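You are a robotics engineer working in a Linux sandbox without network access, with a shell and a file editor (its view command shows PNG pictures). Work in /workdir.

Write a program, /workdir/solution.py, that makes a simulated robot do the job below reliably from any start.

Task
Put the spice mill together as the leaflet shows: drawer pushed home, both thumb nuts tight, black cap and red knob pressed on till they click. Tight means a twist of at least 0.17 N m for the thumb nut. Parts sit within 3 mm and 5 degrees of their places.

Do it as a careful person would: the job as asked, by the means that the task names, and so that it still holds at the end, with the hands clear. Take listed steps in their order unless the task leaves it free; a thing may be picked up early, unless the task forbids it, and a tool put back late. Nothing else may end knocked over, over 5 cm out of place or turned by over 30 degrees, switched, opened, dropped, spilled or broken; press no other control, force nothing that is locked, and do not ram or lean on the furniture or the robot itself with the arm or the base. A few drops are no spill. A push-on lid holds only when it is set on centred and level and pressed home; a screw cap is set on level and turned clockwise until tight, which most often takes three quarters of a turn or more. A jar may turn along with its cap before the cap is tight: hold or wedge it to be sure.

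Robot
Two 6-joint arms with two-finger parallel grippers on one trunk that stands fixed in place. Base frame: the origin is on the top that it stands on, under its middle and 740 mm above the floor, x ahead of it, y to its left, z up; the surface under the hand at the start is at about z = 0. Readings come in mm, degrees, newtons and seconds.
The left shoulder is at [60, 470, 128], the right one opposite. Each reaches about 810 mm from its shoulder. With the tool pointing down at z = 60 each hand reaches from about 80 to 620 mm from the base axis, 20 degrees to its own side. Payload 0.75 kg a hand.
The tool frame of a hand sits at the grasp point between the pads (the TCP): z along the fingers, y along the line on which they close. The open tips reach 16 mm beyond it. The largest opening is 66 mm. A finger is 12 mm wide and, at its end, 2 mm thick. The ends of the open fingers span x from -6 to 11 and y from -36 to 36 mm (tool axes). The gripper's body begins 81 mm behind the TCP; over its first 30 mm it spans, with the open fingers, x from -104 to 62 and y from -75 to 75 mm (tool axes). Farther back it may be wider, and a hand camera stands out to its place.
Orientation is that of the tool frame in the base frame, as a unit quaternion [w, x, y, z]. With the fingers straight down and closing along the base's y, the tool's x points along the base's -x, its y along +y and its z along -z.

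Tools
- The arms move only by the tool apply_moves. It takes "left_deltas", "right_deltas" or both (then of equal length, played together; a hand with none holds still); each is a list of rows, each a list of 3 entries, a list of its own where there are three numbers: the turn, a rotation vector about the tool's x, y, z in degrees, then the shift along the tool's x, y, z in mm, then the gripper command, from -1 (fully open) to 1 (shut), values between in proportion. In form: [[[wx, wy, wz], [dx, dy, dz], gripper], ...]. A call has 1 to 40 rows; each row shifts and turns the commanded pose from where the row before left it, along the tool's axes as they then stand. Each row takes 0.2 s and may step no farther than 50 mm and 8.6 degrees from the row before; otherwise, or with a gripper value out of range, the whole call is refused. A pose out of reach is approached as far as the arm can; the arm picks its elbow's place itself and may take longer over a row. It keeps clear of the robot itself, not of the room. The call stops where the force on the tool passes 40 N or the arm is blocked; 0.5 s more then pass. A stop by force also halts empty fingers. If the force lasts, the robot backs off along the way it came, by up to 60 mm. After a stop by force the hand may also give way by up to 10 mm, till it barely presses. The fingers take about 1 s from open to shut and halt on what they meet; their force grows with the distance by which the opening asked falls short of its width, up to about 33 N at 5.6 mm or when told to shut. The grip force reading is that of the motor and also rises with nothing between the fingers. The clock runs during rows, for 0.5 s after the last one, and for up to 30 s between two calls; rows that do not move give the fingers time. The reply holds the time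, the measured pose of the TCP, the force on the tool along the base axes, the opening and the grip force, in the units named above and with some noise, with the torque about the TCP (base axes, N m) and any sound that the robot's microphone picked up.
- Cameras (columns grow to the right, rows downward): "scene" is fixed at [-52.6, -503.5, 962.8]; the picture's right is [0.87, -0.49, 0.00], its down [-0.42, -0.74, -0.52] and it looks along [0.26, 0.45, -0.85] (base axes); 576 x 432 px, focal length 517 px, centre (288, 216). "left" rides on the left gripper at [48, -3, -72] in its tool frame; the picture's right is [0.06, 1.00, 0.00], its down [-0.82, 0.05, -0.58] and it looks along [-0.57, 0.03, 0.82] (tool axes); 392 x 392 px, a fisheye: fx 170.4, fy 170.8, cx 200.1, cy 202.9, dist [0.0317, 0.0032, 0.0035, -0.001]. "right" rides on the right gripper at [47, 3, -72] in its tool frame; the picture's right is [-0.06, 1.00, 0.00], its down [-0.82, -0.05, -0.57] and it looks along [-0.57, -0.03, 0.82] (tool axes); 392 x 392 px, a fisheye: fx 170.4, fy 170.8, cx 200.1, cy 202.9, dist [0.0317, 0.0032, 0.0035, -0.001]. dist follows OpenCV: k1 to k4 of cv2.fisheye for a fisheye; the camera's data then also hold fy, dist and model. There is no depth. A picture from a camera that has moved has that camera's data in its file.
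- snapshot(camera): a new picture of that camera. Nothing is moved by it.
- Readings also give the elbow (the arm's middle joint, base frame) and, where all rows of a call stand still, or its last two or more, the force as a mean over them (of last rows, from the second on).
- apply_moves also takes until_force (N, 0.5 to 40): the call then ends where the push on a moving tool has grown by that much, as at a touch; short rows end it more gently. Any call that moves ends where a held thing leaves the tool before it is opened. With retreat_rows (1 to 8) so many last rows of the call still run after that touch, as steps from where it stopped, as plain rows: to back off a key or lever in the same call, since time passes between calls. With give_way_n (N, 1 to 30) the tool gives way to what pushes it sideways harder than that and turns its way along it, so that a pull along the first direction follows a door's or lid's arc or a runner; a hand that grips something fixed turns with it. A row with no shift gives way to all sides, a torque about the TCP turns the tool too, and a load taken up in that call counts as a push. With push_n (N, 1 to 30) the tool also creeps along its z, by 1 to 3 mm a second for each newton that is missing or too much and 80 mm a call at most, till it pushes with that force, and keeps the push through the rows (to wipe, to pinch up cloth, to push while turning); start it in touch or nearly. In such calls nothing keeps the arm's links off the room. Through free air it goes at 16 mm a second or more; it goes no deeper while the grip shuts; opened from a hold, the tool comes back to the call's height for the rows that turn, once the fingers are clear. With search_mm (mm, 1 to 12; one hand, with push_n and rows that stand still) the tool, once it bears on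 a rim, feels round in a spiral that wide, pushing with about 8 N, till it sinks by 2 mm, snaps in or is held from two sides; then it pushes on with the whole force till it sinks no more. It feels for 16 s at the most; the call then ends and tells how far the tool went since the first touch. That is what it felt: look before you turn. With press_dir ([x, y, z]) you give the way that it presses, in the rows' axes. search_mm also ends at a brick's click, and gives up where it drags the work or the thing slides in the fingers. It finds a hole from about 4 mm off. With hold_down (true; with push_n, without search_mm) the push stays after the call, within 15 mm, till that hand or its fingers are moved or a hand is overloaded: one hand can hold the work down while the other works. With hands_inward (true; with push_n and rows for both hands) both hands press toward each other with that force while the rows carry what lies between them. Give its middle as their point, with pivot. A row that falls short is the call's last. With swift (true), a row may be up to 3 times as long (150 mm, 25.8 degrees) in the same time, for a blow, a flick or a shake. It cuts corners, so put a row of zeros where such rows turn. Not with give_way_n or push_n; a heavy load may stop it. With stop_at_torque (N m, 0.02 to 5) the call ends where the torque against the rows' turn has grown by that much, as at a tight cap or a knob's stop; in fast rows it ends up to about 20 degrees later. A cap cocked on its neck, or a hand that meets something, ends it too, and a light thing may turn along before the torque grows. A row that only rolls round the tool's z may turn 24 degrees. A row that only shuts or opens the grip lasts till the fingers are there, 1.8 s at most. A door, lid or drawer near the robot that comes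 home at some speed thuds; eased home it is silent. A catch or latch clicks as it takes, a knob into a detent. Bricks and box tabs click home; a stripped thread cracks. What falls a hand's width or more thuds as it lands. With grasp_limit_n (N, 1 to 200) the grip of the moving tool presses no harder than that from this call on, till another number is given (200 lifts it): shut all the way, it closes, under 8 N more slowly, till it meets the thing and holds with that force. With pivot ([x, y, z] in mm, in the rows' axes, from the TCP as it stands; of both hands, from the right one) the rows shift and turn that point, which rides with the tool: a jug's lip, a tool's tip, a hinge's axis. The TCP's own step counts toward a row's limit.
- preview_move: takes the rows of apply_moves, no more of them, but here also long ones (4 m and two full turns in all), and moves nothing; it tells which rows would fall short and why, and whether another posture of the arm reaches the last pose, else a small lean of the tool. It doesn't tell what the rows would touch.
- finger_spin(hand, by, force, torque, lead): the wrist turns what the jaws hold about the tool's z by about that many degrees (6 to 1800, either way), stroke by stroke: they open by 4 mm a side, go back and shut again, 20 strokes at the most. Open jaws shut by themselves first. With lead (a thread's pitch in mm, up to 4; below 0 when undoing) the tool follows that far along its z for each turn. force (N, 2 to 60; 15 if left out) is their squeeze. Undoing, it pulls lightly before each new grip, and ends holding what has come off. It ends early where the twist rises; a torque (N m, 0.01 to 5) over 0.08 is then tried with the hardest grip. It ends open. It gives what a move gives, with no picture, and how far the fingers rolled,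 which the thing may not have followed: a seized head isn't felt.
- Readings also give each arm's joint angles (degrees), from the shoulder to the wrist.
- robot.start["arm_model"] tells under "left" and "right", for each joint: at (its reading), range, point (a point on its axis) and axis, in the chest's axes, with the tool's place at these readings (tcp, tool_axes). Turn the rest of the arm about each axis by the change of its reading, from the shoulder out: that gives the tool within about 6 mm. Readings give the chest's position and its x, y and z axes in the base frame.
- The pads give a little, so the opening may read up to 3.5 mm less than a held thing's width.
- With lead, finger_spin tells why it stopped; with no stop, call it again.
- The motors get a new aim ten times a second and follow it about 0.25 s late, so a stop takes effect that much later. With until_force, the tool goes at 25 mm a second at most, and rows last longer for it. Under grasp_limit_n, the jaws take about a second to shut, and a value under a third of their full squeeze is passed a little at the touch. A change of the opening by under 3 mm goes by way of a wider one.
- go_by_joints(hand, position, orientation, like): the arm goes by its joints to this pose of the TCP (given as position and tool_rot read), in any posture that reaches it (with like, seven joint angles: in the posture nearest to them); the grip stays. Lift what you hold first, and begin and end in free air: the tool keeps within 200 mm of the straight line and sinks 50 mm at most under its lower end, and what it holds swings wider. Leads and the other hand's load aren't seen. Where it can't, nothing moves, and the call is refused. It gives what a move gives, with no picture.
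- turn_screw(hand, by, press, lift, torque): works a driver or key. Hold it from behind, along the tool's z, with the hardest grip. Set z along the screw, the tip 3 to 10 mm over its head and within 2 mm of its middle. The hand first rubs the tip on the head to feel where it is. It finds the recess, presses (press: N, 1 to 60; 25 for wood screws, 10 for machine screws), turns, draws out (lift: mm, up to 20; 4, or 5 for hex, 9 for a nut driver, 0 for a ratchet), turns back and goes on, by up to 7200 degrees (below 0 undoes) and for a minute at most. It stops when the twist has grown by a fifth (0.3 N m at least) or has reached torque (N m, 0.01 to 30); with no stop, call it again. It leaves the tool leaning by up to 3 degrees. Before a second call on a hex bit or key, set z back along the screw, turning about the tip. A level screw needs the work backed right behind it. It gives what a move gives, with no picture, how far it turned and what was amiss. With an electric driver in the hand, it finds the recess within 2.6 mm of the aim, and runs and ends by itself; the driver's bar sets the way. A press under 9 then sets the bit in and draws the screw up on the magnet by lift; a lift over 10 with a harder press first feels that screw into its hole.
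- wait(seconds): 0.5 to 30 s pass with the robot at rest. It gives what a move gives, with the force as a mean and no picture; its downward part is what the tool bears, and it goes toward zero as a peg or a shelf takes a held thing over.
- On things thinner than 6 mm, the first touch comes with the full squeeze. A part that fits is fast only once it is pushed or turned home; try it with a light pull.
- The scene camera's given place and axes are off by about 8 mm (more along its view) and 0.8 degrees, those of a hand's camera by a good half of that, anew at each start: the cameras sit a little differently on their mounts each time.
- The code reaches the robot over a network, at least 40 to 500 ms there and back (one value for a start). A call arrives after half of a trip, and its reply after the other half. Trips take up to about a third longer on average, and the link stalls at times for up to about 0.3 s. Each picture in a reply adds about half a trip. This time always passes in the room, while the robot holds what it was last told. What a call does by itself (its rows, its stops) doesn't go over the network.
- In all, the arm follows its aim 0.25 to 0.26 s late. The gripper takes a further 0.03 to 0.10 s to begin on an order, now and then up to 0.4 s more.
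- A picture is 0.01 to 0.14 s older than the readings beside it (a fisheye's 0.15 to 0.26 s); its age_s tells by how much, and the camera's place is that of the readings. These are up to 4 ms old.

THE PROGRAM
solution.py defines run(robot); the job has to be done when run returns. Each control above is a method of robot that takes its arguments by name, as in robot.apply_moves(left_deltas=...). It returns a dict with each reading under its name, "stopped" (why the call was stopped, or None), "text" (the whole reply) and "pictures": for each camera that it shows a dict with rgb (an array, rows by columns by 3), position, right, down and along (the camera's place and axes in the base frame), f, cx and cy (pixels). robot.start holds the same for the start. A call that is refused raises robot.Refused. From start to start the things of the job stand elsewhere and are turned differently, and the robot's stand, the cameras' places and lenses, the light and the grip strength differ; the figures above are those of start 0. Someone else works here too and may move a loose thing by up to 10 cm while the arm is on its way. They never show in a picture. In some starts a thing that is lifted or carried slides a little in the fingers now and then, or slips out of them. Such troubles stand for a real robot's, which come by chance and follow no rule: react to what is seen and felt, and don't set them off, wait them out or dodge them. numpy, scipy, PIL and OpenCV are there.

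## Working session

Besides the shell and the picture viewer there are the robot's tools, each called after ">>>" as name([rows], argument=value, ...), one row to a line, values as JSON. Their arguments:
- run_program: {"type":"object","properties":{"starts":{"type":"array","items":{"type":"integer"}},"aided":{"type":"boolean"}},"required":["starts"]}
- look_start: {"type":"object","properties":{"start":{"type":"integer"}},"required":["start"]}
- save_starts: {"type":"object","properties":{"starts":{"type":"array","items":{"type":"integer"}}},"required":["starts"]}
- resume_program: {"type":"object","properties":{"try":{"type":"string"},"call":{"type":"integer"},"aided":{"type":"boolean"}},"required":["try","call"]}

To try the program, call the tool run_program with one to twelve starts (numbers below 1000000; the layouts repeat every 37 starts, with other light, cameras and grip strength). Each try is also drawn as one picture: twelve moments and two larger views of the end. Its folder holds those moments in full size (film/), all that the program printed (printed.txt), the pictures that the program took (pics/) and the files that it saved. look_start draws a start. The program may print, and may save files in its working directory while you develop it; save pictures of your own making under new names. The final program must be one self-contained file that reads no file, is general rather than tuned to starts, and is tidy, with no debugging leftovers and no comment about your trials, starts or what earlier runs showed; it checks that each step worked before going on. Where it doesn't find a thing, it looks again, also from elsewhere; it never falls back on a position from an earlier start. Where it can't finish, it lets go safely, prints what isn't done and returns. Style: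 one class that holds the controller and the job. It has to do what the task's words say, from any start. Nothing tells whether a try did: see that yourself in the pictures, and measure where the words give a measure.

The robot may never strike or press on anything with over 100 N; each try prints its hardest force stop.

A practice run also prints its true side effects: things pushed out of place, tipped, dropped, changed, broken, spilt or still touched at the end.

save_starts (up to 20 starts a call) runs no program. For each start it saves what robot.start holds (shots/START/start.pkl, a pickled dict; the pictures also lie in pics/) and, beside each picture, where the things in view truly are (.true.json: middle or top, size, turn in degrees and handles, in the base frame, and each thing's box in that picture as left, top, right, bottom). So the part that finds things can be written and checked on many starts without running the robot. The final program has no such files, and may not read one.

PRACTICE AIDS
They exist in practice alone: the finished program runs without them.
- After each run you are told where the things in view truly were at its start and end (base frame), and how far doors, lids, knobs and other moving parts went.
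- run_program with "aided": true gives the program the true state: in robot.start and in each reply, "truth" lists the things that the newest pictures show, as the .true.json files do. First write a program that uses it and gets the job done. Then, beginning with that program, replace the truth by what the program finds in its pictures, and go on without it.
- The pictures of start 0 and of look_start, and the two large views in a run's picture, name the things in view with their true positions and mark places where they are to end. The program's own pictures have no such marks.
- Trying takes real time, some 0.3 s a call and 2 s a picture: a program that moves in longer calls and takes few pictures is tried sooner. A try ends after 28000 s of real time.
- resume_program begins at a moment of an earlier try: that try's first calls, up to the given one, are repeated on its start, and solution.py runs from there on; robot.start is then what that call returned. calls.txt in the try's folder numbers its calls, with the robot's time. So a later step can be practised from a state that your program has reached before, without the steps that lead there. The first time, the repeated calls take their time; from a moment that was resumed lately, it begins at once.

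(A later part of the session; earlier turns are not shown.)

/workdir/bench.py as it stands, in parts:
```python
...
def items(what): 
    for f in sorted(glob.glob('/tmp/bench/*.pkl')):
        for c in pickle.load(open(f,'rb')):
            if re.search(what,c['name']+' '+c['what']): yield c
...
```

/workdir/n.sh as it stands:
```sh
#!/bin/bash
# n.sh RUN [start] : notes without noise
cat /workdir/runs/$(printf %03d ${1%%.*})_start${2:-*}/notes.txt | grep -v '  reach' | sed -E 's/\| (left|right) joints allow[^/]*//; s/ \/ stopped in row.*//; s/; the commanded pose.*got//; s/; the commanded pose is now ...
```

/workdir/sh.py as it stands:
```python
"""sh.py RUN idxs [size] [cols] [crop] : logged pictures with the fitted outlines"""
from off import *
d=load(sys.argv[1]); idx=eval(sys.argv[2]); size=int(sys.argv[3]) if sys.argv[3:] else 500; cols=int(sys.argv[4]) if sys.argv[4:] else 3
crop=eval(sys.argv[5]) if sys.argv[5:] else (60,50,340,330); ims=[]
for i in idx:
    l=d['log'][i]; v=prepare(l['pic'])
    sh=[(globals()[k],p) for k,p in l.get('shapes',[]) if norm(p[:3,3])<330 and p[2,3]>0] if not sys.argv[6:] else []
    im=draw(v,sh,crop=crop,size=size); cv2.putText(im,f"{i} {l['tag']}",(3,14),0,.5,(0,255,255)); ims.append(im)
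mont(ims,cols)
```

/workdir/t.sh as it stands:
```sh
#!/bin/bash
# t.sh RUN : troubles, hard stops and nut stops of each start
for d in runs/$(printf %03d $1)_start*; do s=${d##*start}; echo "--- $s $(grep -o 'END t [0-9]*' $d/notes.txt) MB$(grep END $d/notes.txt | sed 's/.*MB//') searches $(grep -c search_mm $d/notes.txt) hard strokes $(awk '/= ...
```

>>> run_program(starts=[169,134,136,137,148,141], aided=true)

```text
start 169: the program ran to its end; ended at 1390 s after 778 calls; force stops 0; side effects: none; picture: runs/048_start169/film.png
truly, at the start (base frame, mm): spice mill body middle [264.0, -76.0, 74.0], turned -101.0 degrees; mill drawer middle [303.0, 122.0, 29.0], turned 42.0 degrees; ring burr middle [501.0, 300.0, 13.0], turned 101.0 degrees; burr spindle middle [415.0, 200.0, 67.0], turned -90.0 degrees; copper hopper middle [198.0, 354.0, 23.0], turned 76.0 degrees; mill bridge middle [355.0, 313.0, 29.0], turned -90.0 degrees; spacer collar middle [228.0, -278.0, 9.0], turned 134.0 degrees; mill crank middle [311.0, -418.0, 16.0], turned -128.0 degrees; thumb nut middle [477.0, -105.0, 7.0], turned -178.0 degrees; thumb nut middle [455.0, -263.0, 7.0], turned -138.0 degrees; spindle cap middle [383.0, -427.0, 8.0], turned -38.0 degrees; crank knob middle [219.0, -374.0, 18.0], turned 153.0 degrees; mill crank board middle [355.0, -288.0, 5.0], turned -94.0 degrees; mill works board middle [340.0, 270.0, 12.0], turned -90.0 degrees; spice mill leaflet middle [615.0, -18.0, 133.0], turned -90.0 degrees
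truly, at the end (base frame, mm): spice mill body middle [264.0, -76.0, 74.0], turned -101.0 degrees; mill drawer middle [275.0, -79.0, 33.0], turned -101.0 degrees; ring burr middle [291.0, -82.0, 80.0], turned 79.0 degrees; burr spindle middle [291.0, -82.0, 117.0], turned 169.0 degrees; copper hopper middle [291.0, -82.0, 104.0], turned 172.0 degrees; mill bridge middle [291.0, -82.0, 131.0], turned -101.0 degrees; spacer collar middle [291.0, -82.0, 145.0], turned -107.0 degrees; mill crank middle [284.0, -116.0, 161.0], turned -101.0 degrees; thumb nut middle [283.0, -123.0, 142.0], turned -165.0 degrees; thumb nut middle [299.0, -40.0, 142.0], turned 50.0 degrees; spindle cap middle [290.0, -82.0, 176.0], turned 133.0 degrees; crank knob middle [277.0, -152.0, 171.0], turned -72.0 degrees; mill crank board middle [355.0, -288.0, 5.0], turned -94.0 degrees; mill works board middle [340.0, 270.0, 12.0], turned -90.0 degrees
truly, parts that move: brown carton back top flap turns from 90 (shut) to 0 (open) degrees: 0 at the start, 0 to 0 on the way, 0 at the end
The spice mill is put together.

start 134: the program ran to its end; ended at 1373 s after 732 calls; force stops 0; side effects: none; picture: runs/048_start134/film.png
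truly, at the start (base frame, mm): spice mill body middle [364.0, 22.0, 74.0], turned -108.0 degrees; mill drawer middle [203.0, 227.0, 30.0], turned 130.0 degrees; ring burr middle [321.0, 206.0, 30.0], turned -100.0 degrees; burr spindle middle [415.0, 200.0, 67.0], turned -90.0 degrees; copper hopper middle [262.0, 427.0, 23.0], turned -57.0 degrees; mill bridge middle [355.0, 313.0, 29.0], turned -90.0 degrees; spacer collar middle [463.0, -405.0, 8.0], turned -86.0 degrees; mill crank middle [223.0, -84.0, 11.0], turned 90.0 degrees; thumb nut middle [375.0, -134.0, 7.0], turned 104.0 degrees; thumb nut middle [220.0, -276.0, 7.0], turned 83.0 degrees; spindle cap middle [323.0, -422.0, 18.0], turned 179.0 degrees; crank knob middle [204.0, -393.0, 18.0], turned -47.0 degrees; mill crank board middle [356.0, -355.0, 5.0], turned -87.0 degrees; spice mill leaflet middle [591.0, -4.0, 133.0], turned -88.0 degrees; mill works board middle [340.0, 270.0, 12.0], turned -90.0 degrees
truly, at the end (base frame, mm): spice mill body middle [366.0, 20.0, 74.0], turned -107.0 degrees; mill drawer middle [377.0, 17.0, 33.0], turned -107.0 degrees; ring burr middle [393.0, 12.0, 80.0], turned 163.0 degrees; burr spindle middle [392.0, 12.0, 117.0], turned 163.0 degrees; copper hopper middle [393.0, 11.0, 104.0], turned 135.0 degrees; mill bridge middle [393.0, 11.0, 131.0], turned -107.0 degrees; spacer collar middle [392.0, 12.0, 144.0], turned -140.0 degrees; mill crank middle [382.0, -21.0, 162.0], turned -107.0 degrees; thumb nut middle [380.0, -28.0, 142.0], turned 117.0 degrees; thumb nut middle [404.0, 52.0, 142.0], turned -31.0 degrees; spindle cap middle [392.0, 12.0, 176.0], turned -13.0 degrees; crank knob middle [371.0, -56.0, 172.0], turned 39.0 degrees; shipping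 label middle [245.0, 570.0, 75.0], turned -90.0 degrees; label feeder middle [271.0, 570.0, 38.0], turned -90.0 degrees; mill crank board middle [356.0, -355.0, 5.0], turned -87.0 degrees; marmalade jar middle [120.0, 625.0, 26.0], turned -90.0 degrees
The spice mill is put together.

start 136: the program ran to its end; ended at 1223 s after 813 calls; force stops 0; side effects: none; picture: runs/048_start136/film.png
truly, at the start (base frame, mm): spice mill body middle [207.0, -14.0, 74.0], turned -102.0 degrees; mill drawer middle [316.0, 162.0, 29.0], turned 98.0 degrees; ring burr middle [449.0, 414.0, 17.0], turned -34.0 degrees; burr spindle middle [413.0, 242.0, 67.0], turned -82.0 degrees; copper hopper middle [396.0, 319.0, 40.0], turned 100.0 degrees; mill bridge middle [338.0, 346.0, 29.0], turned -82.0 degrees; spacer collar middle [389.0, -219.0, 19.0], turned -14.0 degrees; mill crank middle [406.0, -100.0, 11.0], turned -93.0 degrees; thumb nut middle [252.0, -166.0, 11.0], turned 143.0 degrees; thumb nut middle [448.0, -92.0, 7.0], turned -21.0 degrees; spindle cap middle [324.0, -409.0, 8.0], turned 168.0 degrees; crank knob middle [181.0, -248.0, 18.0], turned 66.0 degrees; mill crank board middle [340.0, -260.0, 5.0], turned -90.0 degrees; mill works board middle [329.0, 301.0, 12.0], turned -82.0 degrees; spice mill leaflet middle [602.0, -17.0, 133.0], turned -85.0 degrees
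truly, at the end (base frame, mm): spice mill body middle [207.0, -14.0, 74.0], turned -102.0 degrees; mill drawer middle [218.0, -17.0, 33.0], turned -103.0 degrees; ring burr middle [233.0, -20.0, 80.0], turned -102.0 degrees; burr spindle middle [233.0, -20.0, 117.0], turned -102.0 degrees; copper hopper middle [233.0, -20.0, 104.0], turned 43.0 degrees; mill bridge middle [233.0, -21.0, 131.0], turned -102.0 degrees; mill crank middle [227.0, -55.0, 161.0], turned -101.0 degrees; thumb nut middle [242.0, 21.0, 142.0], turned -131.0 degrees; thumb nut middle [225.0, -61.0, 142.0], turned 164.0 degrees; spindle cap middle [233.0, -21.0, 176.0], turned -142.0 degrees; crank knob middle [220.0, -91.0, 171.0], turned 127.0 degrees; shipping label middle [245.0, 620.0, 75.0], turned -90.0 degrees; label feeder middle [271.0, 620.0, 38.0], turned -90.0 degrees; mill works board middle [329.0, 301.0, 12.0], turned -82.0 degrees; mill crank board middle [340.0, -260.0, 5.0], turned -90.0 degrees; marmalade jar middle [120.0, 675.0, 26.0], turned -90.0 degrees
The spice mill is put together.

start 137: the program ran to its end; ended at 1198 s after 816 calls; force stops 0; side effects: none; picture: runs/048_start137/film.png
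truly, at the start (base frame, mm): spice mill body middle [386.0, 89.0, 74.0], turned 95.0 degrees; mill drawer middle [297.0, 250.0, 35.0], turned -90.0 degrees; ring burr middle [186.0, 247.0, 13.0], turned 47.0 degrees; burr spindle middle [415.0, 250.0, 67.0], turned -90.0 degrees; copper hopper middle [294.0, 355.0, 40.0], turned -14.0 degrees; mill bridge middle [355.0, 363.0, 29.0], turned -90.0 degrees; spacer collar middle [238.0, -137.0, 9.0], turned 80.0 degrees; mill crank middle [311.0, -172.0, 17.0], turned -9.0 degrees; thumb nut middle [243.0, -286.0, 7.0], turned 51.0 degrees; thumb nut middle [337.0, -378.0, 17.0], turned -49.0 degrees; spindle cap middle [172.0, -5.0, 8.0], turned 150.0 degrees; crank knob middle [350.0, -95.0, 18.0], turned 133.0 degrees; mill crank board middle [342.0, -280.0, 5.0], turned -90.0 degrees; spice mill leaflet middle [605.0, 17.0, 133.0], turned -86.0 degrees; mill works board middle [340.0, 320.0, 12.0], turned -90.0 degrees
truly, at the end (base frame, mm): spice mill body middle [386.0, 89.0, 74.0], turned 95.0 degrees; mill drawer middle [375.0, 89.0, 33.0], turned 94.0 degrees; ring burr middle [359.0, 87.0, 80.0], turned 4.0 degrees; burr spindle middle [359.0, 86.0, 117.0], turned 95.0 degrees; copper hopper middle [360.0, 86.0, 104.0], turned 90.0 degrees; mill bridge middle [359.0, 87.0, 131.0], turned -85.0 degrees; spacer collar middle [358.0, 86.0, 144.0], turned 17.0 degrees; mill crank middle [355.0, 121.0, 161.0], turned 94.0 degrees; thumb nut middle [356.0, 129.0, 142.0], turned 95.0 degrees; thumb nut middle [362.0, 45.0, 142.0], turned -101.0 degrees; spindle cap middle [358.0, 86.0, 176.0], turned 161.0 degrees; crank knob middle [352.0, 157.0, 172.0], turned -90.0 degrees; shipping label middle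 [245.0, 620.0, 75.0], turned -90.0 degrees; label feeder middle [271.0, 620.0, 38.0], turned -90.0 degrees; mill works board middle [340.0, 320.0, 12.0], turned -90.0 degrees; mill crank board middle [342.0, -280.0, 5.0], turned -90.0 degrees
The spice mill is put together.

start 148: the program ran to its end; ended at 1150 s after 682 calls; force stops 0; side effects: none; picture: runs/048_start148/film.png
truly, at the start (base frame, mm): spice mill body middle [285.0, 80.0, 74.0], turned -90.0 degrees; mill drawer middle [398.0, 452.0, 35.0], turned -89.0 degrees; ring burr middle [203.0, 471.0, 30.0], turned 139.0 degrees; burr spindle middle [365.0, 300.0, 67.0], turned -90.0 degrees; copper hopper middle [393.0, 205.0, 23.0], turned -131.0 degrees; mill bridge middle [305.0, 413.0, 29.0], turned -90.0 degrees; spacer collar middle [334.0, -34.0, 9.0], turned -78.0 degrees; mill crank middle [187.0, -205.0, 21.0], turned 46.0 degrees; thumb nut middle [148.0, 27.0, 7.0], turned -177.0 degrees; thumb nut middle [210.0, -335.0, 7.0], turned -109.0 degrees; spindle cap middle [381.0, -36.0, 8.0], turned -38.0 degrees; crank knob middle [415.0, -173.0, 18.0], turned -148.0 degrees; spice mill leaflet middle [557.0, 169.0, 133.0], turned -91.0 degrees; mill works board middle [290.0, 370.0, 12.0], turned -90.0 degrees; mill crank board middle [266.0, -180.0, 5.0], turned -98.0 degrees
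truly, at the end (base frame, mm): spice mill body middle [285.0, 80.0, 74.0], turned -90.0 degrees; mill drawer middle [296.0, 79.0, 33.0], turned -90.0 degrees; ring burr middle [312.0, 80.0, 80.0], turned 90.0 degrees; burr spindle middle [312.0, 81.0, 117.0], turned 1.0 degrees; copper hopper middle [313.0, 81.0, 104.0], turned -153.0 degrees; mill bridge middle [311.0, 81.0, 131.0], turned -90.0 degrees; spacer collar middle [312.0, 81.0, 145.0], turned -120.0 degrees; mill crank middle [313.0, 46.0, 161.0], turned -89.0 degrees; thumb nut middle [312.0, 122.0, 142.0], turned 97.0 degrees; thumb nut middle [312.0, 38.0, 142.0], turned 136.0 degrees; spindle cap middle [312.0, 81.0, 176.0], turned -26.0 degrees; crank knob middle [313.0, 10.0, 172.0], turned -28.0 degrees; mill works board middle [290.0, 370.0, 12.0], turned -90.0 degrees; shipping label middle [195.0, 670.0, 75.0], turned -90.0 degrees; label feeder middle [221.0, 670.0, 38.0], turned -90.0 degrees; mill crank board middle [266.0, -180.0, 5.0], turned -98.0 degrees
The spice mill is put together.

start 141: the program ran to its end; ended at 1683 s after 787 calls; force stops 0; side effects: none; picture: runs/048_start141/film.png
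truly, at the start (base frame, mm): spice mill body middle [329.0, 57.0, 74.0], turned -58.0 degrees; mill drawer middle [275.0, 287.0, 35.0], turned -1.0 degrees; ring burr middle [238.0, 460.0, 13.0], turned 3.0 degrees; burr spindle middle [415.0, 242.0, 67.0], turned -87.0 degrees; copper hopper middle [468.0, 452.0, 23.0], turned 163.0 degrees; mill bridge middle [350.0, 352.0, 29.0], turned -87.0 degrees; spacer collar middle [259.0, -119.0, 9.0], turned -101.0 degrees; mill crank middle [460.0, -164.0, 16.0], turned -106.0 degrees; thumb nut middle [179.0, 57.0, 7.0], turned -135.0 degrees; thumb nut middle [477.0, -56.0, 7.0], turned -158.0 degrees; spindle cap middle [204.0, -321.0, 8.0], turned -93.0 degrees; crank knob middle [394.0, -98.0, 18.0], turned 130.0 degrees; mill works board middle [337.0, 308.0, 12.0], turned -87.0 degrees; spice mill leaflet middle [605.0, 30.0, 133.0], turned -90.0 degrees; mill crank board middle [372.0, -271.0, 5.0], turned -85.0 degrees
truly, at the end (base frame, mm): spice mill body middle [329.0, 57.0, 74.0], turned -58.0 degrees; mill drawer middle [339.0, 63.0, 33.0], turned -59.0 degrees; ring burr middle [353.0, 72.0, 80.0], turned 122.0 degrees; burr spindle middle [355.0, 73.0, 117.0], turned 98.0 degrees; copper hopper middle [354.0, 72.0, 104.0], turned -28.0 degrees; mill bridge middle [356.0, 74.0, 143.0], turned 127.0 degrees; spacer collar middle [259.0, -119.0, 9.0], turned -101.0 degrees; mill crank middle [460.0, -164.0, 16.0], turned -106.0 degrees; thumb nut middle [179.0, 57.0, 7.0], turned -135.0 degrees; thumb nut middle [477.0, -56.0, 7.0], turned -158.0 degrees; spindle cap middle [204.0, -321.0, 8.0], turned -93.0 degrees; crank knob middle [394.0, -98.0, 18.0], turned 130.0 degrees; mill works board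 middle [337.0, 308.0, 12.0], turned -87.0 degrees; spice mill leaflet middle [605.0, 30.0, 133.0], turned -90.0 degrees; mill crank board middle [372.0, -271.0, 5.0], turned -85.0 degrees; label feeder middle [271.0, 620.0, 38.0], turned -90.0 degrees
CRASH
```

```bash
cd /workdir; ./t.sh 48; awk '/===== bridge/{n++} n>=1' runs/048_start141/notes.txt | grep -v "reach\|close_in\|CHECK\|straddle\|stance" | sed 's/right joints allow[^/]*//; s/left joints allow[^/]*//; s/.press_dir.: \[[^]]*\]//; s/np.float64//' | cut -c1-190 | head -48
```

```text
--- 134 END t 1372 MB 510 searches 2 hard strokes 3/5 3/4 
--- 136 END t 1223 MB 510 searches 1 hard strokes 3/6 3/6 
309 p96 465s TROUBLE the thumb nut slipped out of the fingers
468 p123 710s TROUBLE the thumb nut slipped out of the fingers
--- 137 END t 1198 MB 1036 searches 0 hard strokes 3/7 3/4 
MEMORY 566 plan
MEMORY 1036 plan
656 p156 997s TROUBLE the fingers came down on something
--- 141 END t 1682 MB 592 searches 4 hard strokes 
297 p94 586s TROUBLE the bridge slipped out of the fingers
355 p108 709s TROUBLE no hand gets a hold of the bridge
416 p134 864s TROUBLE the bridge is nowhere to be seen
459 p154 963s TROUBLE the bridge is nowhere to be seen
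505 p174 1066s TROUBLE the bridge is nowhere to be seen
548 p193 1160s TROUBLE the bridge is nowhere to be seen
593 p213 1263s TROUBLE the bridge is nowhere to be seen
MEMORY 566 second
638 p233 1365s TROUBLE the bridge is nowhere to be seen
725 p259 1522s TROUBLE no hand gets a hold of the bridge
TROUBLE the bridge is nowhere to be seen
Traceback (most recent call last):
--- 148 END t 1150 MB 510 searches 1 hard strokes 3/3 3/4 
--- 169 END t 1389 MB 510 searches 2 hard strokes 3/7 3/6 
298 p92 537s TROUBLE the thumb nut slipped out of the fingers
===== bridge
254 p81 478s  plan 0.84 left True 0.00
257 p82 490s bridge check 0.56 @[359.7 352.5  27.8] t2.9 err[10.  1. -1.] T0 y-0
261 p83 495s bridge check 0.57 @[359.6 352.6  28.2] t2.9 err[10.  1. -1.] T0 y-0
   call 262 apply_moves {'until_force': 35} STOP None | 
264 p84 499s bridge check 0.53 @[359.2 352.7  28.2] t2.8 err[ 9.  1. -1.] T0 y-0
265 p84 501s bridge shut 22.00 @[359.2 352.7  28.2] t2.8 err[ 9.  1. -1.] T0 y-0
267 p85 504s bridge held 0.56 held[ 3.5 -0.2 10.9] ax[0.3 0.1] 
269 p86 510s bridge measure 0.38 0.28 [ 4.11  2.32 69.37] [-2.24  0.82 -0.19] held[ 3.5 -0.  10.4] ax[-0.2 -1.2] true[ -4.2   3.5 196. ] y-180 t2
273 p87 515s bridge measure 0.38 0.34 [0.87 1.36 0.93] [-0.56 -0.21 -0.15] held[ 3.5 -0.1 10.1] ax[-0.4 -1.6] true[ -0.6   3.6 179. ] y-180 t1
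277 p88 520s bridge measure 0.38 0.35 [-1.43 -1.87 -0.69] [ 0.4  -0.8  -0.28] held[ 3.4 -0.   9.9] ax[-0.8 -1.8] true[  0.4   5.3 179. ] y-180 t1
284 p89 530s  wide 0.35 0.35 0.53
284 p89 530s bridge measure 0.35 0.32 [1.49 1.64 0.67] [-0.5   0.6   0.22] held[ 3.5  0.1 10.3] ax[-0.6 -1.8] true[ -1.2   2.7 179. ] y-180 t2
   call 285 apply_moves {'until_force': (32.34156664454666)} STOP None | 
286 p90 535s  wide 0.09 0.39 0.53
286 p90 535s bridge measure 0.39 0.30 [-0.31 -0.06 23.81] [ 6.72 -0.03 -0.02] held[ 4.2  0.4 -7.1] ax[-2.5  4.4] true[  0.7   3.9 151. ] y-180 t10
   call 287 apply_moves {'push_n': 8, , 'search_mm': 3} STOP stopped in row 2 (left hand): it sank and bears again, or is held from two sides; the commanded pose is now the measured one | / 
289 p91 546s  wide 0.18 0.40 0.53
289 p91 546s bridge measure 0.40 0.30 [-1.5   0.14 25.16] [ 6.03 -0.7   0.09] held[  4.    0.3 -15.2] ax[-2.4  4.4] true[  0.4   5.3 151. ] y-180 t9
   call 290 apply_moves {'until_force': (14.478970517390746)} STOP stopped in row 5 (left hand): the force on the tool changed by as much as was asked; the commanded pose now lies on the row
291 p92 548s bridge measure 0.39 0.29 [-1.13  0.16 25.45] [ 2.35 -0.49  0.2 ] held[  3.9   0.3 -15.6] ax[-4.2  4.3] true[  1.    6.1 151. ] y-180 t6
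   call 292 apply_moves {'push_n': 8, , 'search_mm': 3} STOP stopped in row 2 (left hand): it sank and bears again, or is held from two sides; the commanded pose is now the measured one | / 
294 p93 565s  wide 0.08 0.31 0.53
294 p93 565s bridge measure 0.31 0.29 [ 0.62 -4.52 21.17] [2.87 0.43 0.25] held[  3.6   0.3 -24.7] ax[-5.1  4.2] true[  0.1   6.6 151. ] y-180 t5
   call 295 apply_moves {'until_force': (10.238054971738435)} STOP stopped in row 3 (left hand): the force on the tool changed by as much as was asked; the commanded pose now lies on the row
296 p94 568s  wide 0.27 0.26 0.53
296 p94 568s bridge measure 0.27 0.29 [ 0.68 -4.7  21.28] [ 2.51 -0.24  0.19] held[  3.5   0.2 -24.8] ax[-5.4  3.9] true[ -0.4   5.8 151. ] y-180 t5
   call 297 apply_moves {'push_n': 8, , 'search_mm': 3} STOP None | / the left tool went since the first touch: [-0.4, 0.0, -3.4]
297 p94 586s  TROUBLE the bridge slipped out of the fingers
===== bridge
303 p95 595s bridge first 0.27 @[356.7  75.1  91. ] t85.5 err[ -0.  -2. -59.] T20 y0
305 p96 602s bridge second 0.10 @[363.3  79.7  92.7] t18.9 err[  6.   3. -57.] T20 y1
311 p99 620s bridge first 0.11 @[250.8  22.2  13.2] t80.1 err[-106.  -55. -137.] T20 y-1
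313 p100 625s bridge second 0.12 @[256.2  18.6  12.9] t84.8 err[-101.  -58. -137.] T20 y-1
316 p101 638s bridge first 0.20 @[339.5 -12.4   0.7] t8.6 err[ -18.  -89. -149.] T20 y-90
318 p102 642s bridge second 0.17 @[343.6 -15.6  16.8] t23.7 err[ -13.  -93. -133.] T20 y90
   call 327 apply_moves {'until_force': 35} STOP None | 
   call 328 apply_moves {'until_force': 15} STOP None | 
   call 329 apply_moves {'until_force': 15} STOP None | 
331 p104 672s  pinched 13.80 [ 2.  -2.2 -1.7]
   call 340 apply_moves {'until_force': 35} STOP None | 
342 p106 689s  pinched 7.30 [ 0.2 -0.3 -0.5]
   call 351 apply_moves {'until_force': 35} STOP None | 
353 p108 705s  pinched 5.00 [-2.2  2.   0.6]
355 p108 709s  TROUBLE no hand gets a hold of the bridge
===== bridge
360 p109 720s bridge first 0.13 @[343.4 -15.4  23.7] t47.9 err[ -12.  -89. -118.] T16 y84
362 p110 725s bridge second 0.11 @[343.8 -16.8  18.2] t52.0 err[ -11.  -91. -124.] T16 y85
```

```bash
cd /workdir; python3 sh.py 048.141 79,86,88,89,90,93,94,95 400 4 "(70,70,330,330)"; awk '/===== ring/{n++} n>=1' runs/048_start141/notes.txt | grep "measure\|inspect" | cut -c1-170 | head -16
```

```text
152 p56 316s ring burr measure 0.30 0.34 [-0.34 -0.78 66.79] [-0.03  0.24  0.23] held[4.2 0.4 8.7] ax[11.4  1. ] true[  1.4   1.1 146. ] y-180 t4
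156 p57 322s ring burr measure 0.29 0.36 [-0.31  0.55  0.2 ] [0.1  0.62 0.13] held[4.4 0.4 8.3] ax[10.9  1.2] true[  0.3  -0.6 132. ] y-180 t4
163 p58 333s ring burr measure 0.26 0.31 [-0.49  0.22 -0.79] [ 0.25  0.21 -0.3 ] held[4.3 0.4 8.2] ax[10.8  1.3] true[ 0.3 -0.6 95. ] y-180 t4
165 p59 336s ring burr measure 0.30 0.35 [-1.02  0.41  5.62] [ 0.55  0.13 -0.17] held[ 5.7 -0.   7.2] ax[10.6  1.2] true[ 0.3 -0.6 84. ] y179 t4
   call 166 apply_moves {'push_n': 8, 'press_dir': [-0.20342900527309565, -0.030416958532114922, 0.9786171102363039], 'search_mm': 3} STOP stopped in row 2 (left hand): i
168 p60 344s ring burr measure 0.32 0.34 [-1.15  0.68  2.24] [0.37 0.46 0.43] held[4.6 0.  5.1] ax[11.3  1.1] true[ 0.3 -0.6 80. ] y-180 t0
172 p61 349s ring burr inspect 0.32 [ 0.62  0.05  3.59  0.83  1.81 -0.54] true[ 0.8  0.3 80. ] y179 t0
190 p66 382s spindle measure 0.24 0.33 [-0.7   3.12 40.04] [ 0.45 -0.16  0.08] held[ 4.  -0.  18.5] ax[0.1 0.1] true[  0.8   0.3 160. ] y-177 t1
197 p67 391s spindle measure 0.24 0.33 [-0.46 -0.54 -0.  ] [-0.75 -0.29  0.31] held[ 4.  -0.  18.5] ax[0.1 0.1] true[ -0.6   3.6 159. ] y-177 t1
204 p68 400s spindle measure 0.24 0.32 [-0.43 -0.28  0.18] [-0.41 -0.08  0.05] held[ 4.  -0.  18.5] ax[0.1 0.1] true[ -0.6   3.6 159. ] y-177 t2
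206 p69 404s spindle measure 0.25 0.31 [-0.15  0.62  1.83] [ 0.24 -0.76 -0.67] held[ 4.  -0.  18.9] ax[0.1 0.1] true[ -0.3   2.2 121. ] y-177 t3
210 p70 409s spindle inspect 0.14 [ 0.22 -0.18  2.81  0.23  1.74  4.34] true[  0.8   0.3 117. ] y-177 t1
225 p75 438s hopper measure 0.40 0.27 [  2.41  -2.27 109.84] [-0.41  1.38  0.45] held[3.4 0.1 9.9] ax[-0.2  0.5] true[ -3.7   4.3 212. ] y32 t2
229 p76 443s hopper measure 0.40 0.27 [-0.46 -0.14  0.71] [ 0.05 -0.56 -0.18] held[3.4 0.1 9.9] ax[-0.2  0.7] true[ -0.6   3.6 203. ] y31 t2
233 p77 449s hopper measure 0.32 0.20 [-0.94  0.36 -3.74] [-1.28  1.53  0.81] held[ 3.2  0.2 10. ] ax[-0.2  0.5] true[  0.5   1.6 117. ] y31 t1
241 p78 460s hopper measure 0.36 0.20 [0.31 0.94 3.96] [ 0.23 -0.9  -0.21] held[3.3 0.2 9.9] ax[-0.5  0.6] true[  0.5   1.6 121. ] y30 t3
```

View /workdir/v/a.png

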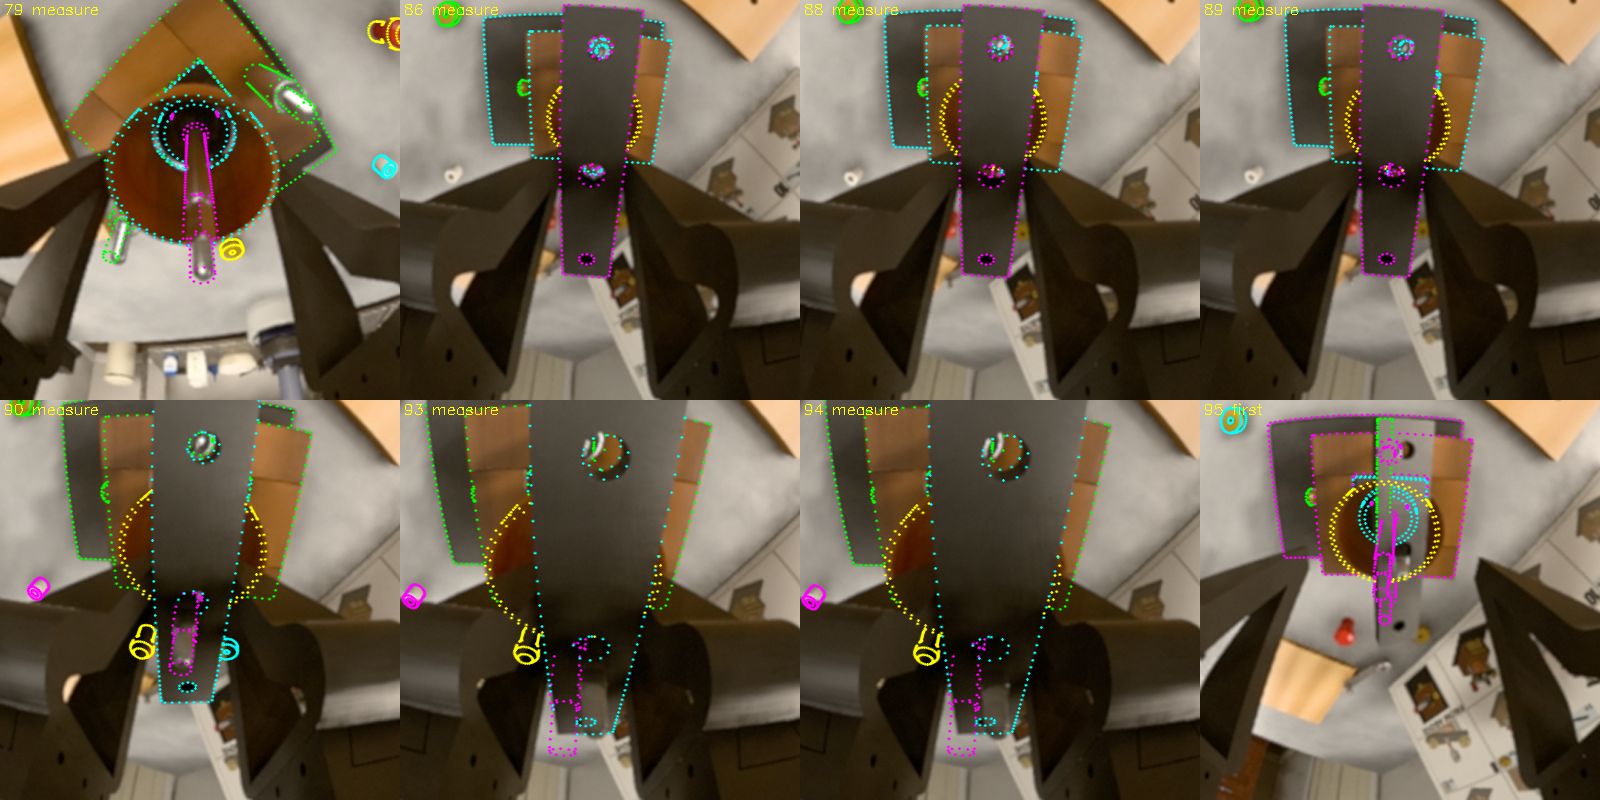

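```bash
cd /workdir; cat > /tmp/q.py <<'EOF'
import glob,re,numpy as np
rows={}; br=[]
for f in sorted(glob.glob('/workdir/runs/04[1-8]*/notes.txt')):
    last=None; seq=[]
    for l in open(f):
        m=re.match(r'\d+ p\d+ \d+s (.*) measure (\S+) (\S+) \[(.*?)\] \[.*?\] held\[(.*?)\] ax\[.*?\](?: true\[(.*?)\])?',l)
        if m:
            last=(m[1],np.array(m[5].split(),float)[2])
            if m[1]=='bridge':
                t=np.array(m[6].split(),float) if m[6] else np.zeros(3); seq.append(f"({t[0]:.0f},{t[1]:.0f},{t[2]:.0f} h{last[1]:.0f})")
        elif 'TROUBLE' in l:
            last=None
            if 'bridge' in l: seq.append('T')
        elif 'search_mm' in l and last and last[0]=='bridge': seq.append('S')
        elif (' inspect ' in l or 'heard: snap' in l) and last:
            rows.setdefault(last[0],[]).append(round(last[1])); last=None
    if 'S' in seq or 'T' in seq: br.append(f.split('/')[-2][1:].replace('_start','.')+' '+' '.join(seq[1:16]))
for k,v in rows.items(): print(k,sorted(v)[:9],'median',np.median(v),len(v))
print('\n'.join(br))
EOF
python3 /tmp/q.py
```

```text
drawer [5, 7, 7, 8, 8, 8, 8, 8, 9] median 9.0 38
ring burr [4, 5, 6, 6, 6, 6, 6, 6, 7] median 8.5 38
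spindle [11, 12, 13, 15, 15, 16, 16, 16, 16] median 18.0 38
hopper [8, 8, 8, 9, 9, 9, 9, 9, 9] median 10.0 38
bridge [5, 6, 6, 8, 8, 8, 8, 8, 9] median 10.0 37
thumb nut [0, 5, 5, 6, 6, 7, 7, 7, 8] median 10.0 76
spacer [7, 7, 8, 8, 8, 8, 8, 8, 9] median 9.0 36
crank [8, 8, 8, 9, 9, 9, 9, 9, 9] median 10.0 36
red knob [5, 6, 6, 6, 7, 7, 7, 7, 7] median 9.0 39
black cap [8, 9, 9, 9, 9, 9, 9, 9, 10] median 11.5 36
41.16 (0,1,182 h12) (1,2,185 h12) (2,1,184 h12) (1,1,154 h12) (2,2,153 h12) (2,2,151 h12) S (1,1,132 h12)
42.27 (0,0,183 h9) (2,-1,183 h9) (0,0,184 h9) (0,0,153 h9) (-0,-0,153 h9) (1,-0,153 h9) (-0,-0,151 h9) S (-1,-1,132 h6)
42.28 (1,0,182 h10) (2,0,182 h10) (0,0,184 h10) (1,0,152 h10) (0,2,156 h10) (1,2,156 h10) (3,0,152 h7) S (1,-2,144 h6) (1,-2,144 h6) S (1,-0,132 h5)
42.29 (1,0,183 h10) (0,1,183 h10) (2,0,186 h10) (1,0,154 h10) (-4,-6,173 h1) T (2,2,194 h13) (2,0,182 h13) (2,0,183 h13) (-4,-11,165 h10) (2,-0,194 h10) (2,-2,190 h10) (1,-0,187 h10) (0,-1,185 h10) (-7,-1,172 h-4)
42.31 (2,-1,184 h10) (-0,-0,185 h10) (-1,1,183 h10) (0,1,153 h10) (-0,3,155 h9) (-0,3,152 h6) S (0,0,132 h6)
43.35 (-1,2,183 h9) (2,2,151 h9) S (0,0,132 h9)
45.51 (-2,-8,196 h9) (-0,-1,184 h9) (-1,-2,186 h9) (-3,-2,185 h9) (-1,0,132 h9)
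47.131 (0,1,183 h10) (0,1,183 h10) (-0,-0,180 h10) (-1,2,152 h9) S (-0,-0,132 h10)
48.141 (-1,4,179 h10) (0,5,179 h10) (-1,3,179 h10) (1,4,151 h-7) S (0,5,151 h-15) (1,6,151 h-16) S (0,7,151 h-25) (-0,6,151 h-25) S T T T T
```

```bash
cd /workdir && ls && wc -l src/* && cat src/l_fit.py
```

```text
__pycache__
b2.py
b_cap.py
b_chk.py
b_crank.py
b_crank2.py
b_crank3.py
b_err.py
b_held.py
b_ins.py
b_knob.py
b_mill.py
b_nut.py
b_pin.py
b_search.py
bench.py
c1.py
c2.py
cl.py
cov.py
d1.py
d2.py
d3.py
d4.py
d5.py
d6.py
d7.py
d8.py
d9.py
dev.py
dr.py
e1.pkl
e1.py
e2.py
ed.py
f1.py
f2.py
fake.py
final.py
final_046.py
fm.py
fo.py
fr.py
fr2.py
fr3.py
h1.py
h2.py
h3.py
lay.py
m1.pkl
m1.py
mk.sh
mm.py
mont.py
mv.py
mv2.py
n.sh
off.py
p1.py
p2.py
p3.py
pics
pics.py
pl.py
pl2.py
pl3.py
pl4.py
prof.py
q1.py
q2.py
q3.py
q4.py
r.sh
r1.py
runs
sh.py
sh2.py
shots
sl.py
slides.py
solution.py
sp.py
src
src_bak_0000
src_bak_1315
src_bak_1420
src_bak_1450
src_bak_1800
src_bak_1915
src_bak_2030
src_bak_2200
st.py
start0
t.sh
t1.py
t_mill.py
t_rec.py
t_top.py
tab.py
tr.py
v
w1.py
w2.py
w3.py
z.py
z2.py
   100 src/a_geom.py
   132 src/b_shape.py
    39 src/c_arm.py
   173 src/d_vis.py
    76 src/e_hand.py
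   128 src/f_parts.py
   332 src/g_move.py
   208 src/h_survey.py
   260 src/i_find.py
   204 src/j_plan.py
   242 src/k_pick.py
   121 src/l_fit.py
   156 src/m_screw.py
    73 src/n_drawer.py
   233 src/p_job.py
    38 src/x1.py
    35 src/x10.py
    41 src/x2.py
    65 src/x3.py
    33 src/x4.py
    14 src/x5.py
    15 src/x6.py
    16 src/x7.py
     5 src/x8.py
     5 src/x9.py
    57 src/x_base.py
    99 src/x_log.py
  2900 total

    # ------------------------------------------------------------ fitting parts on

    def tool_for(self, part, goal):
        """The tool's pose that has the held part at a goal, which is given from its seat."""
        return self.seat_of(part) @ goal @ inv(part.held)

    def measure(self, arm, part, goal, slack=2.0):
        """Looks where the held part is; gives its pose against a goal."""
        view = self.look(arm)
        if part.form is SPINDLE:
            score = self.fit_slide(view, part)
            if score < 0.045 and part.holder is not None:
                raise Trouble('the spindle has shifted in the fingers')
        else:
            score = self.fit_held(view, part, slack / 2)
            part.askew = score < (0.4 if part.form is BRIDGE else 0.25) * part.usual_fit
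        _b = self.fit_mill(view, slack)
        if part.form is KNOB:
            self.fit_pin(view, part)
        _r = inv(self.seat_of(part) @ goal) @ self.tool_at(arm) @ part.held
        self.note('measure', (score, _b, _r[:3, 3], rotvec(_r)), part)
        return _r

    def check_straight(self, arm, part, goal):
        """Measures as above, and sees to it that the part has not turned in the fingers."""
        miss = self.measure(arm, part, goal)
        if part.askew or tilt_of(miss) > 13:
            part.askew = part.form is not SPINDLE
            raise Trouble('the %s has turned in the fingers' % part.name)
        return miss

    def align(self, arm, part, goal, within, onward=-Z, point=0 * Z):
        """Brings a point of the held part in line with a goal, by eye."""
        for _ in range(3):
            self.reach(arm, self.tool_for(part, goal), self.seat_of(part)[:3, :3] @ onward, 1.2,
                       apply(part.held, point))
            miss = self.check_straight(arm, part, goal)
            aside = norm(np.cross(apply(miss, point) - point, onward))
            if aside < within and norm(rotvec(miss)) < 1.8:
                return

    def press(self, arm, force, steps=(pose(),) * 2, **options):
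        """Pushes straight down."""
        reply = self.send(arm, steps, push_n=force,
                          press_dir=(-self.tool_at(arm)[2, :3]).tolist(), **options)
        self.relax(arm)
        return reply

    def way_left(self, arm, part, goal):
        """Looks how far the held part is over a goal, and that it is going on straight."""
        miss = self.check_straight(arm, part, goal)
        if norm(miss[:2, 3]) > (4 if part.form is NUT else 5):
            raise Trouble('the %s comes down beside its seat' % part.name)
        return miss[2, 3]

    def lower(self, arm, part, goal):
        """Lowers the held part onto its seat, and feels for the way where it catches.

        The eye judges height poorly, so a part that will sink no more is given its leeway.
        """
        goal, self.clicked = goal @ shift(z=part.rest), False
        part.offers.append(self.tool_at(arm)[:3, 1])
        margins = [1.8 if part.form is NUT else 3, 3, 3] + [LEEWAY.get(part.name, 3)] * 3
        for count, margin in enumerate(margins + margins[-2:] * (part.form is BRIDGE)):
            if count % 2:
                self.press(arm, 8, search_mm=3)
            else:
                self.go_on(arm, self.tool_for(part, goal @ shift(z=-3)),
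                           until_force=min(7 + 1.5 * norm(arm.force), 38))
            if self.clicked and part.clicks or self.way_left(arm, part, goal) < margin:
                return
        raise Trouble('the %s does not go down' % part.name)

    def bring(self, arm, part, goal):
        if part.form is SPINDLE and part.holder is None:
            self.park(arm)
            _a = self.fit_held(self.look(arm), part, 3.0)
            self.note('parked', _a, part)
        self.travel(arm, self.tool_for(part, goal @ shift(z=part.stops[0] + 14)))
        self.measure(arm, part, goal, 5)
        for stop in part.stops:
            self.align(arm, part, goal @ shift(z=stop + 3), 0.6 if part.width < 30 else 0.9)

    def fit_seated(self, view, part, goal, reach):
        """Measures how a part sits near its goal on the mill; says whether it is seen there."""
        part.sits, part.seated = goal, True
        self.fit_mill(view, 3, part)
        if part.form is KNOB:
            self.fit_crank(view)
            goal = part.seat
        mill, out = self.fixtures['mill'].place, way_out(part)
        back, item = inv(view.camera) @ mill, (view, part.form, self.covers(view.camera, [part]))
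        sigma = np.r_[1 + 0.5 * reach * np.abs(out), 1.5, 1.5, 5]
        fits = [fit_edges([item], lambda x: [back @ nudge(goal, x)], sigma, (2, 1.5, 1.2, 1.2),
                          np.r_[way * out, 0, 0, 0]) for way in range(0, reach + 1, 3)]
        found = max(fits, key=lambda fit: fit.score - 0.006 * min(abs(fit.x[:3] @ out), 6))
        part.sits = nudge(goal, found.x)
        self.move_mill(mill)
        self.note('inspect', (found.score, found.x), part)
        return found.score > {'spindle': 0.125, 'thumb nut': 0.2}.get(part.name, 0.15)

    def inspect(self, view, part, goal, most=np.inf, reach=6):
        """How far a part stands out of its seat; if it is not seen, or seems to stand out by
        more than most, it is also looked at from elsewhere."""
        top, seen = apply(self.fixtures['mill'].place @ goal, part.form.high * Z), []
        for looks_left in (2, 1, 0):
            if self.fit_seated(view, part, goal, reach):
                seen.append((part.sits - part.seat)[:3, 3] @ way_out(part))
            if seen and (seen[-1] < most or len(seen) == 2 or not looks_left):
                return min(seen)
            if looks_left:
                view = self.peer(top, 60, view)
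        part.seated, part.lost = False, True
        raise Trouble('the %s is not on the mill' % part.name)

    def leave(self, arm, part, goal):
        """Lets go of a part on the mill."""
        self.release(arm, part)
        part.sits, part.seated = part.seat @ goal, True
        self.lift(arm)
```

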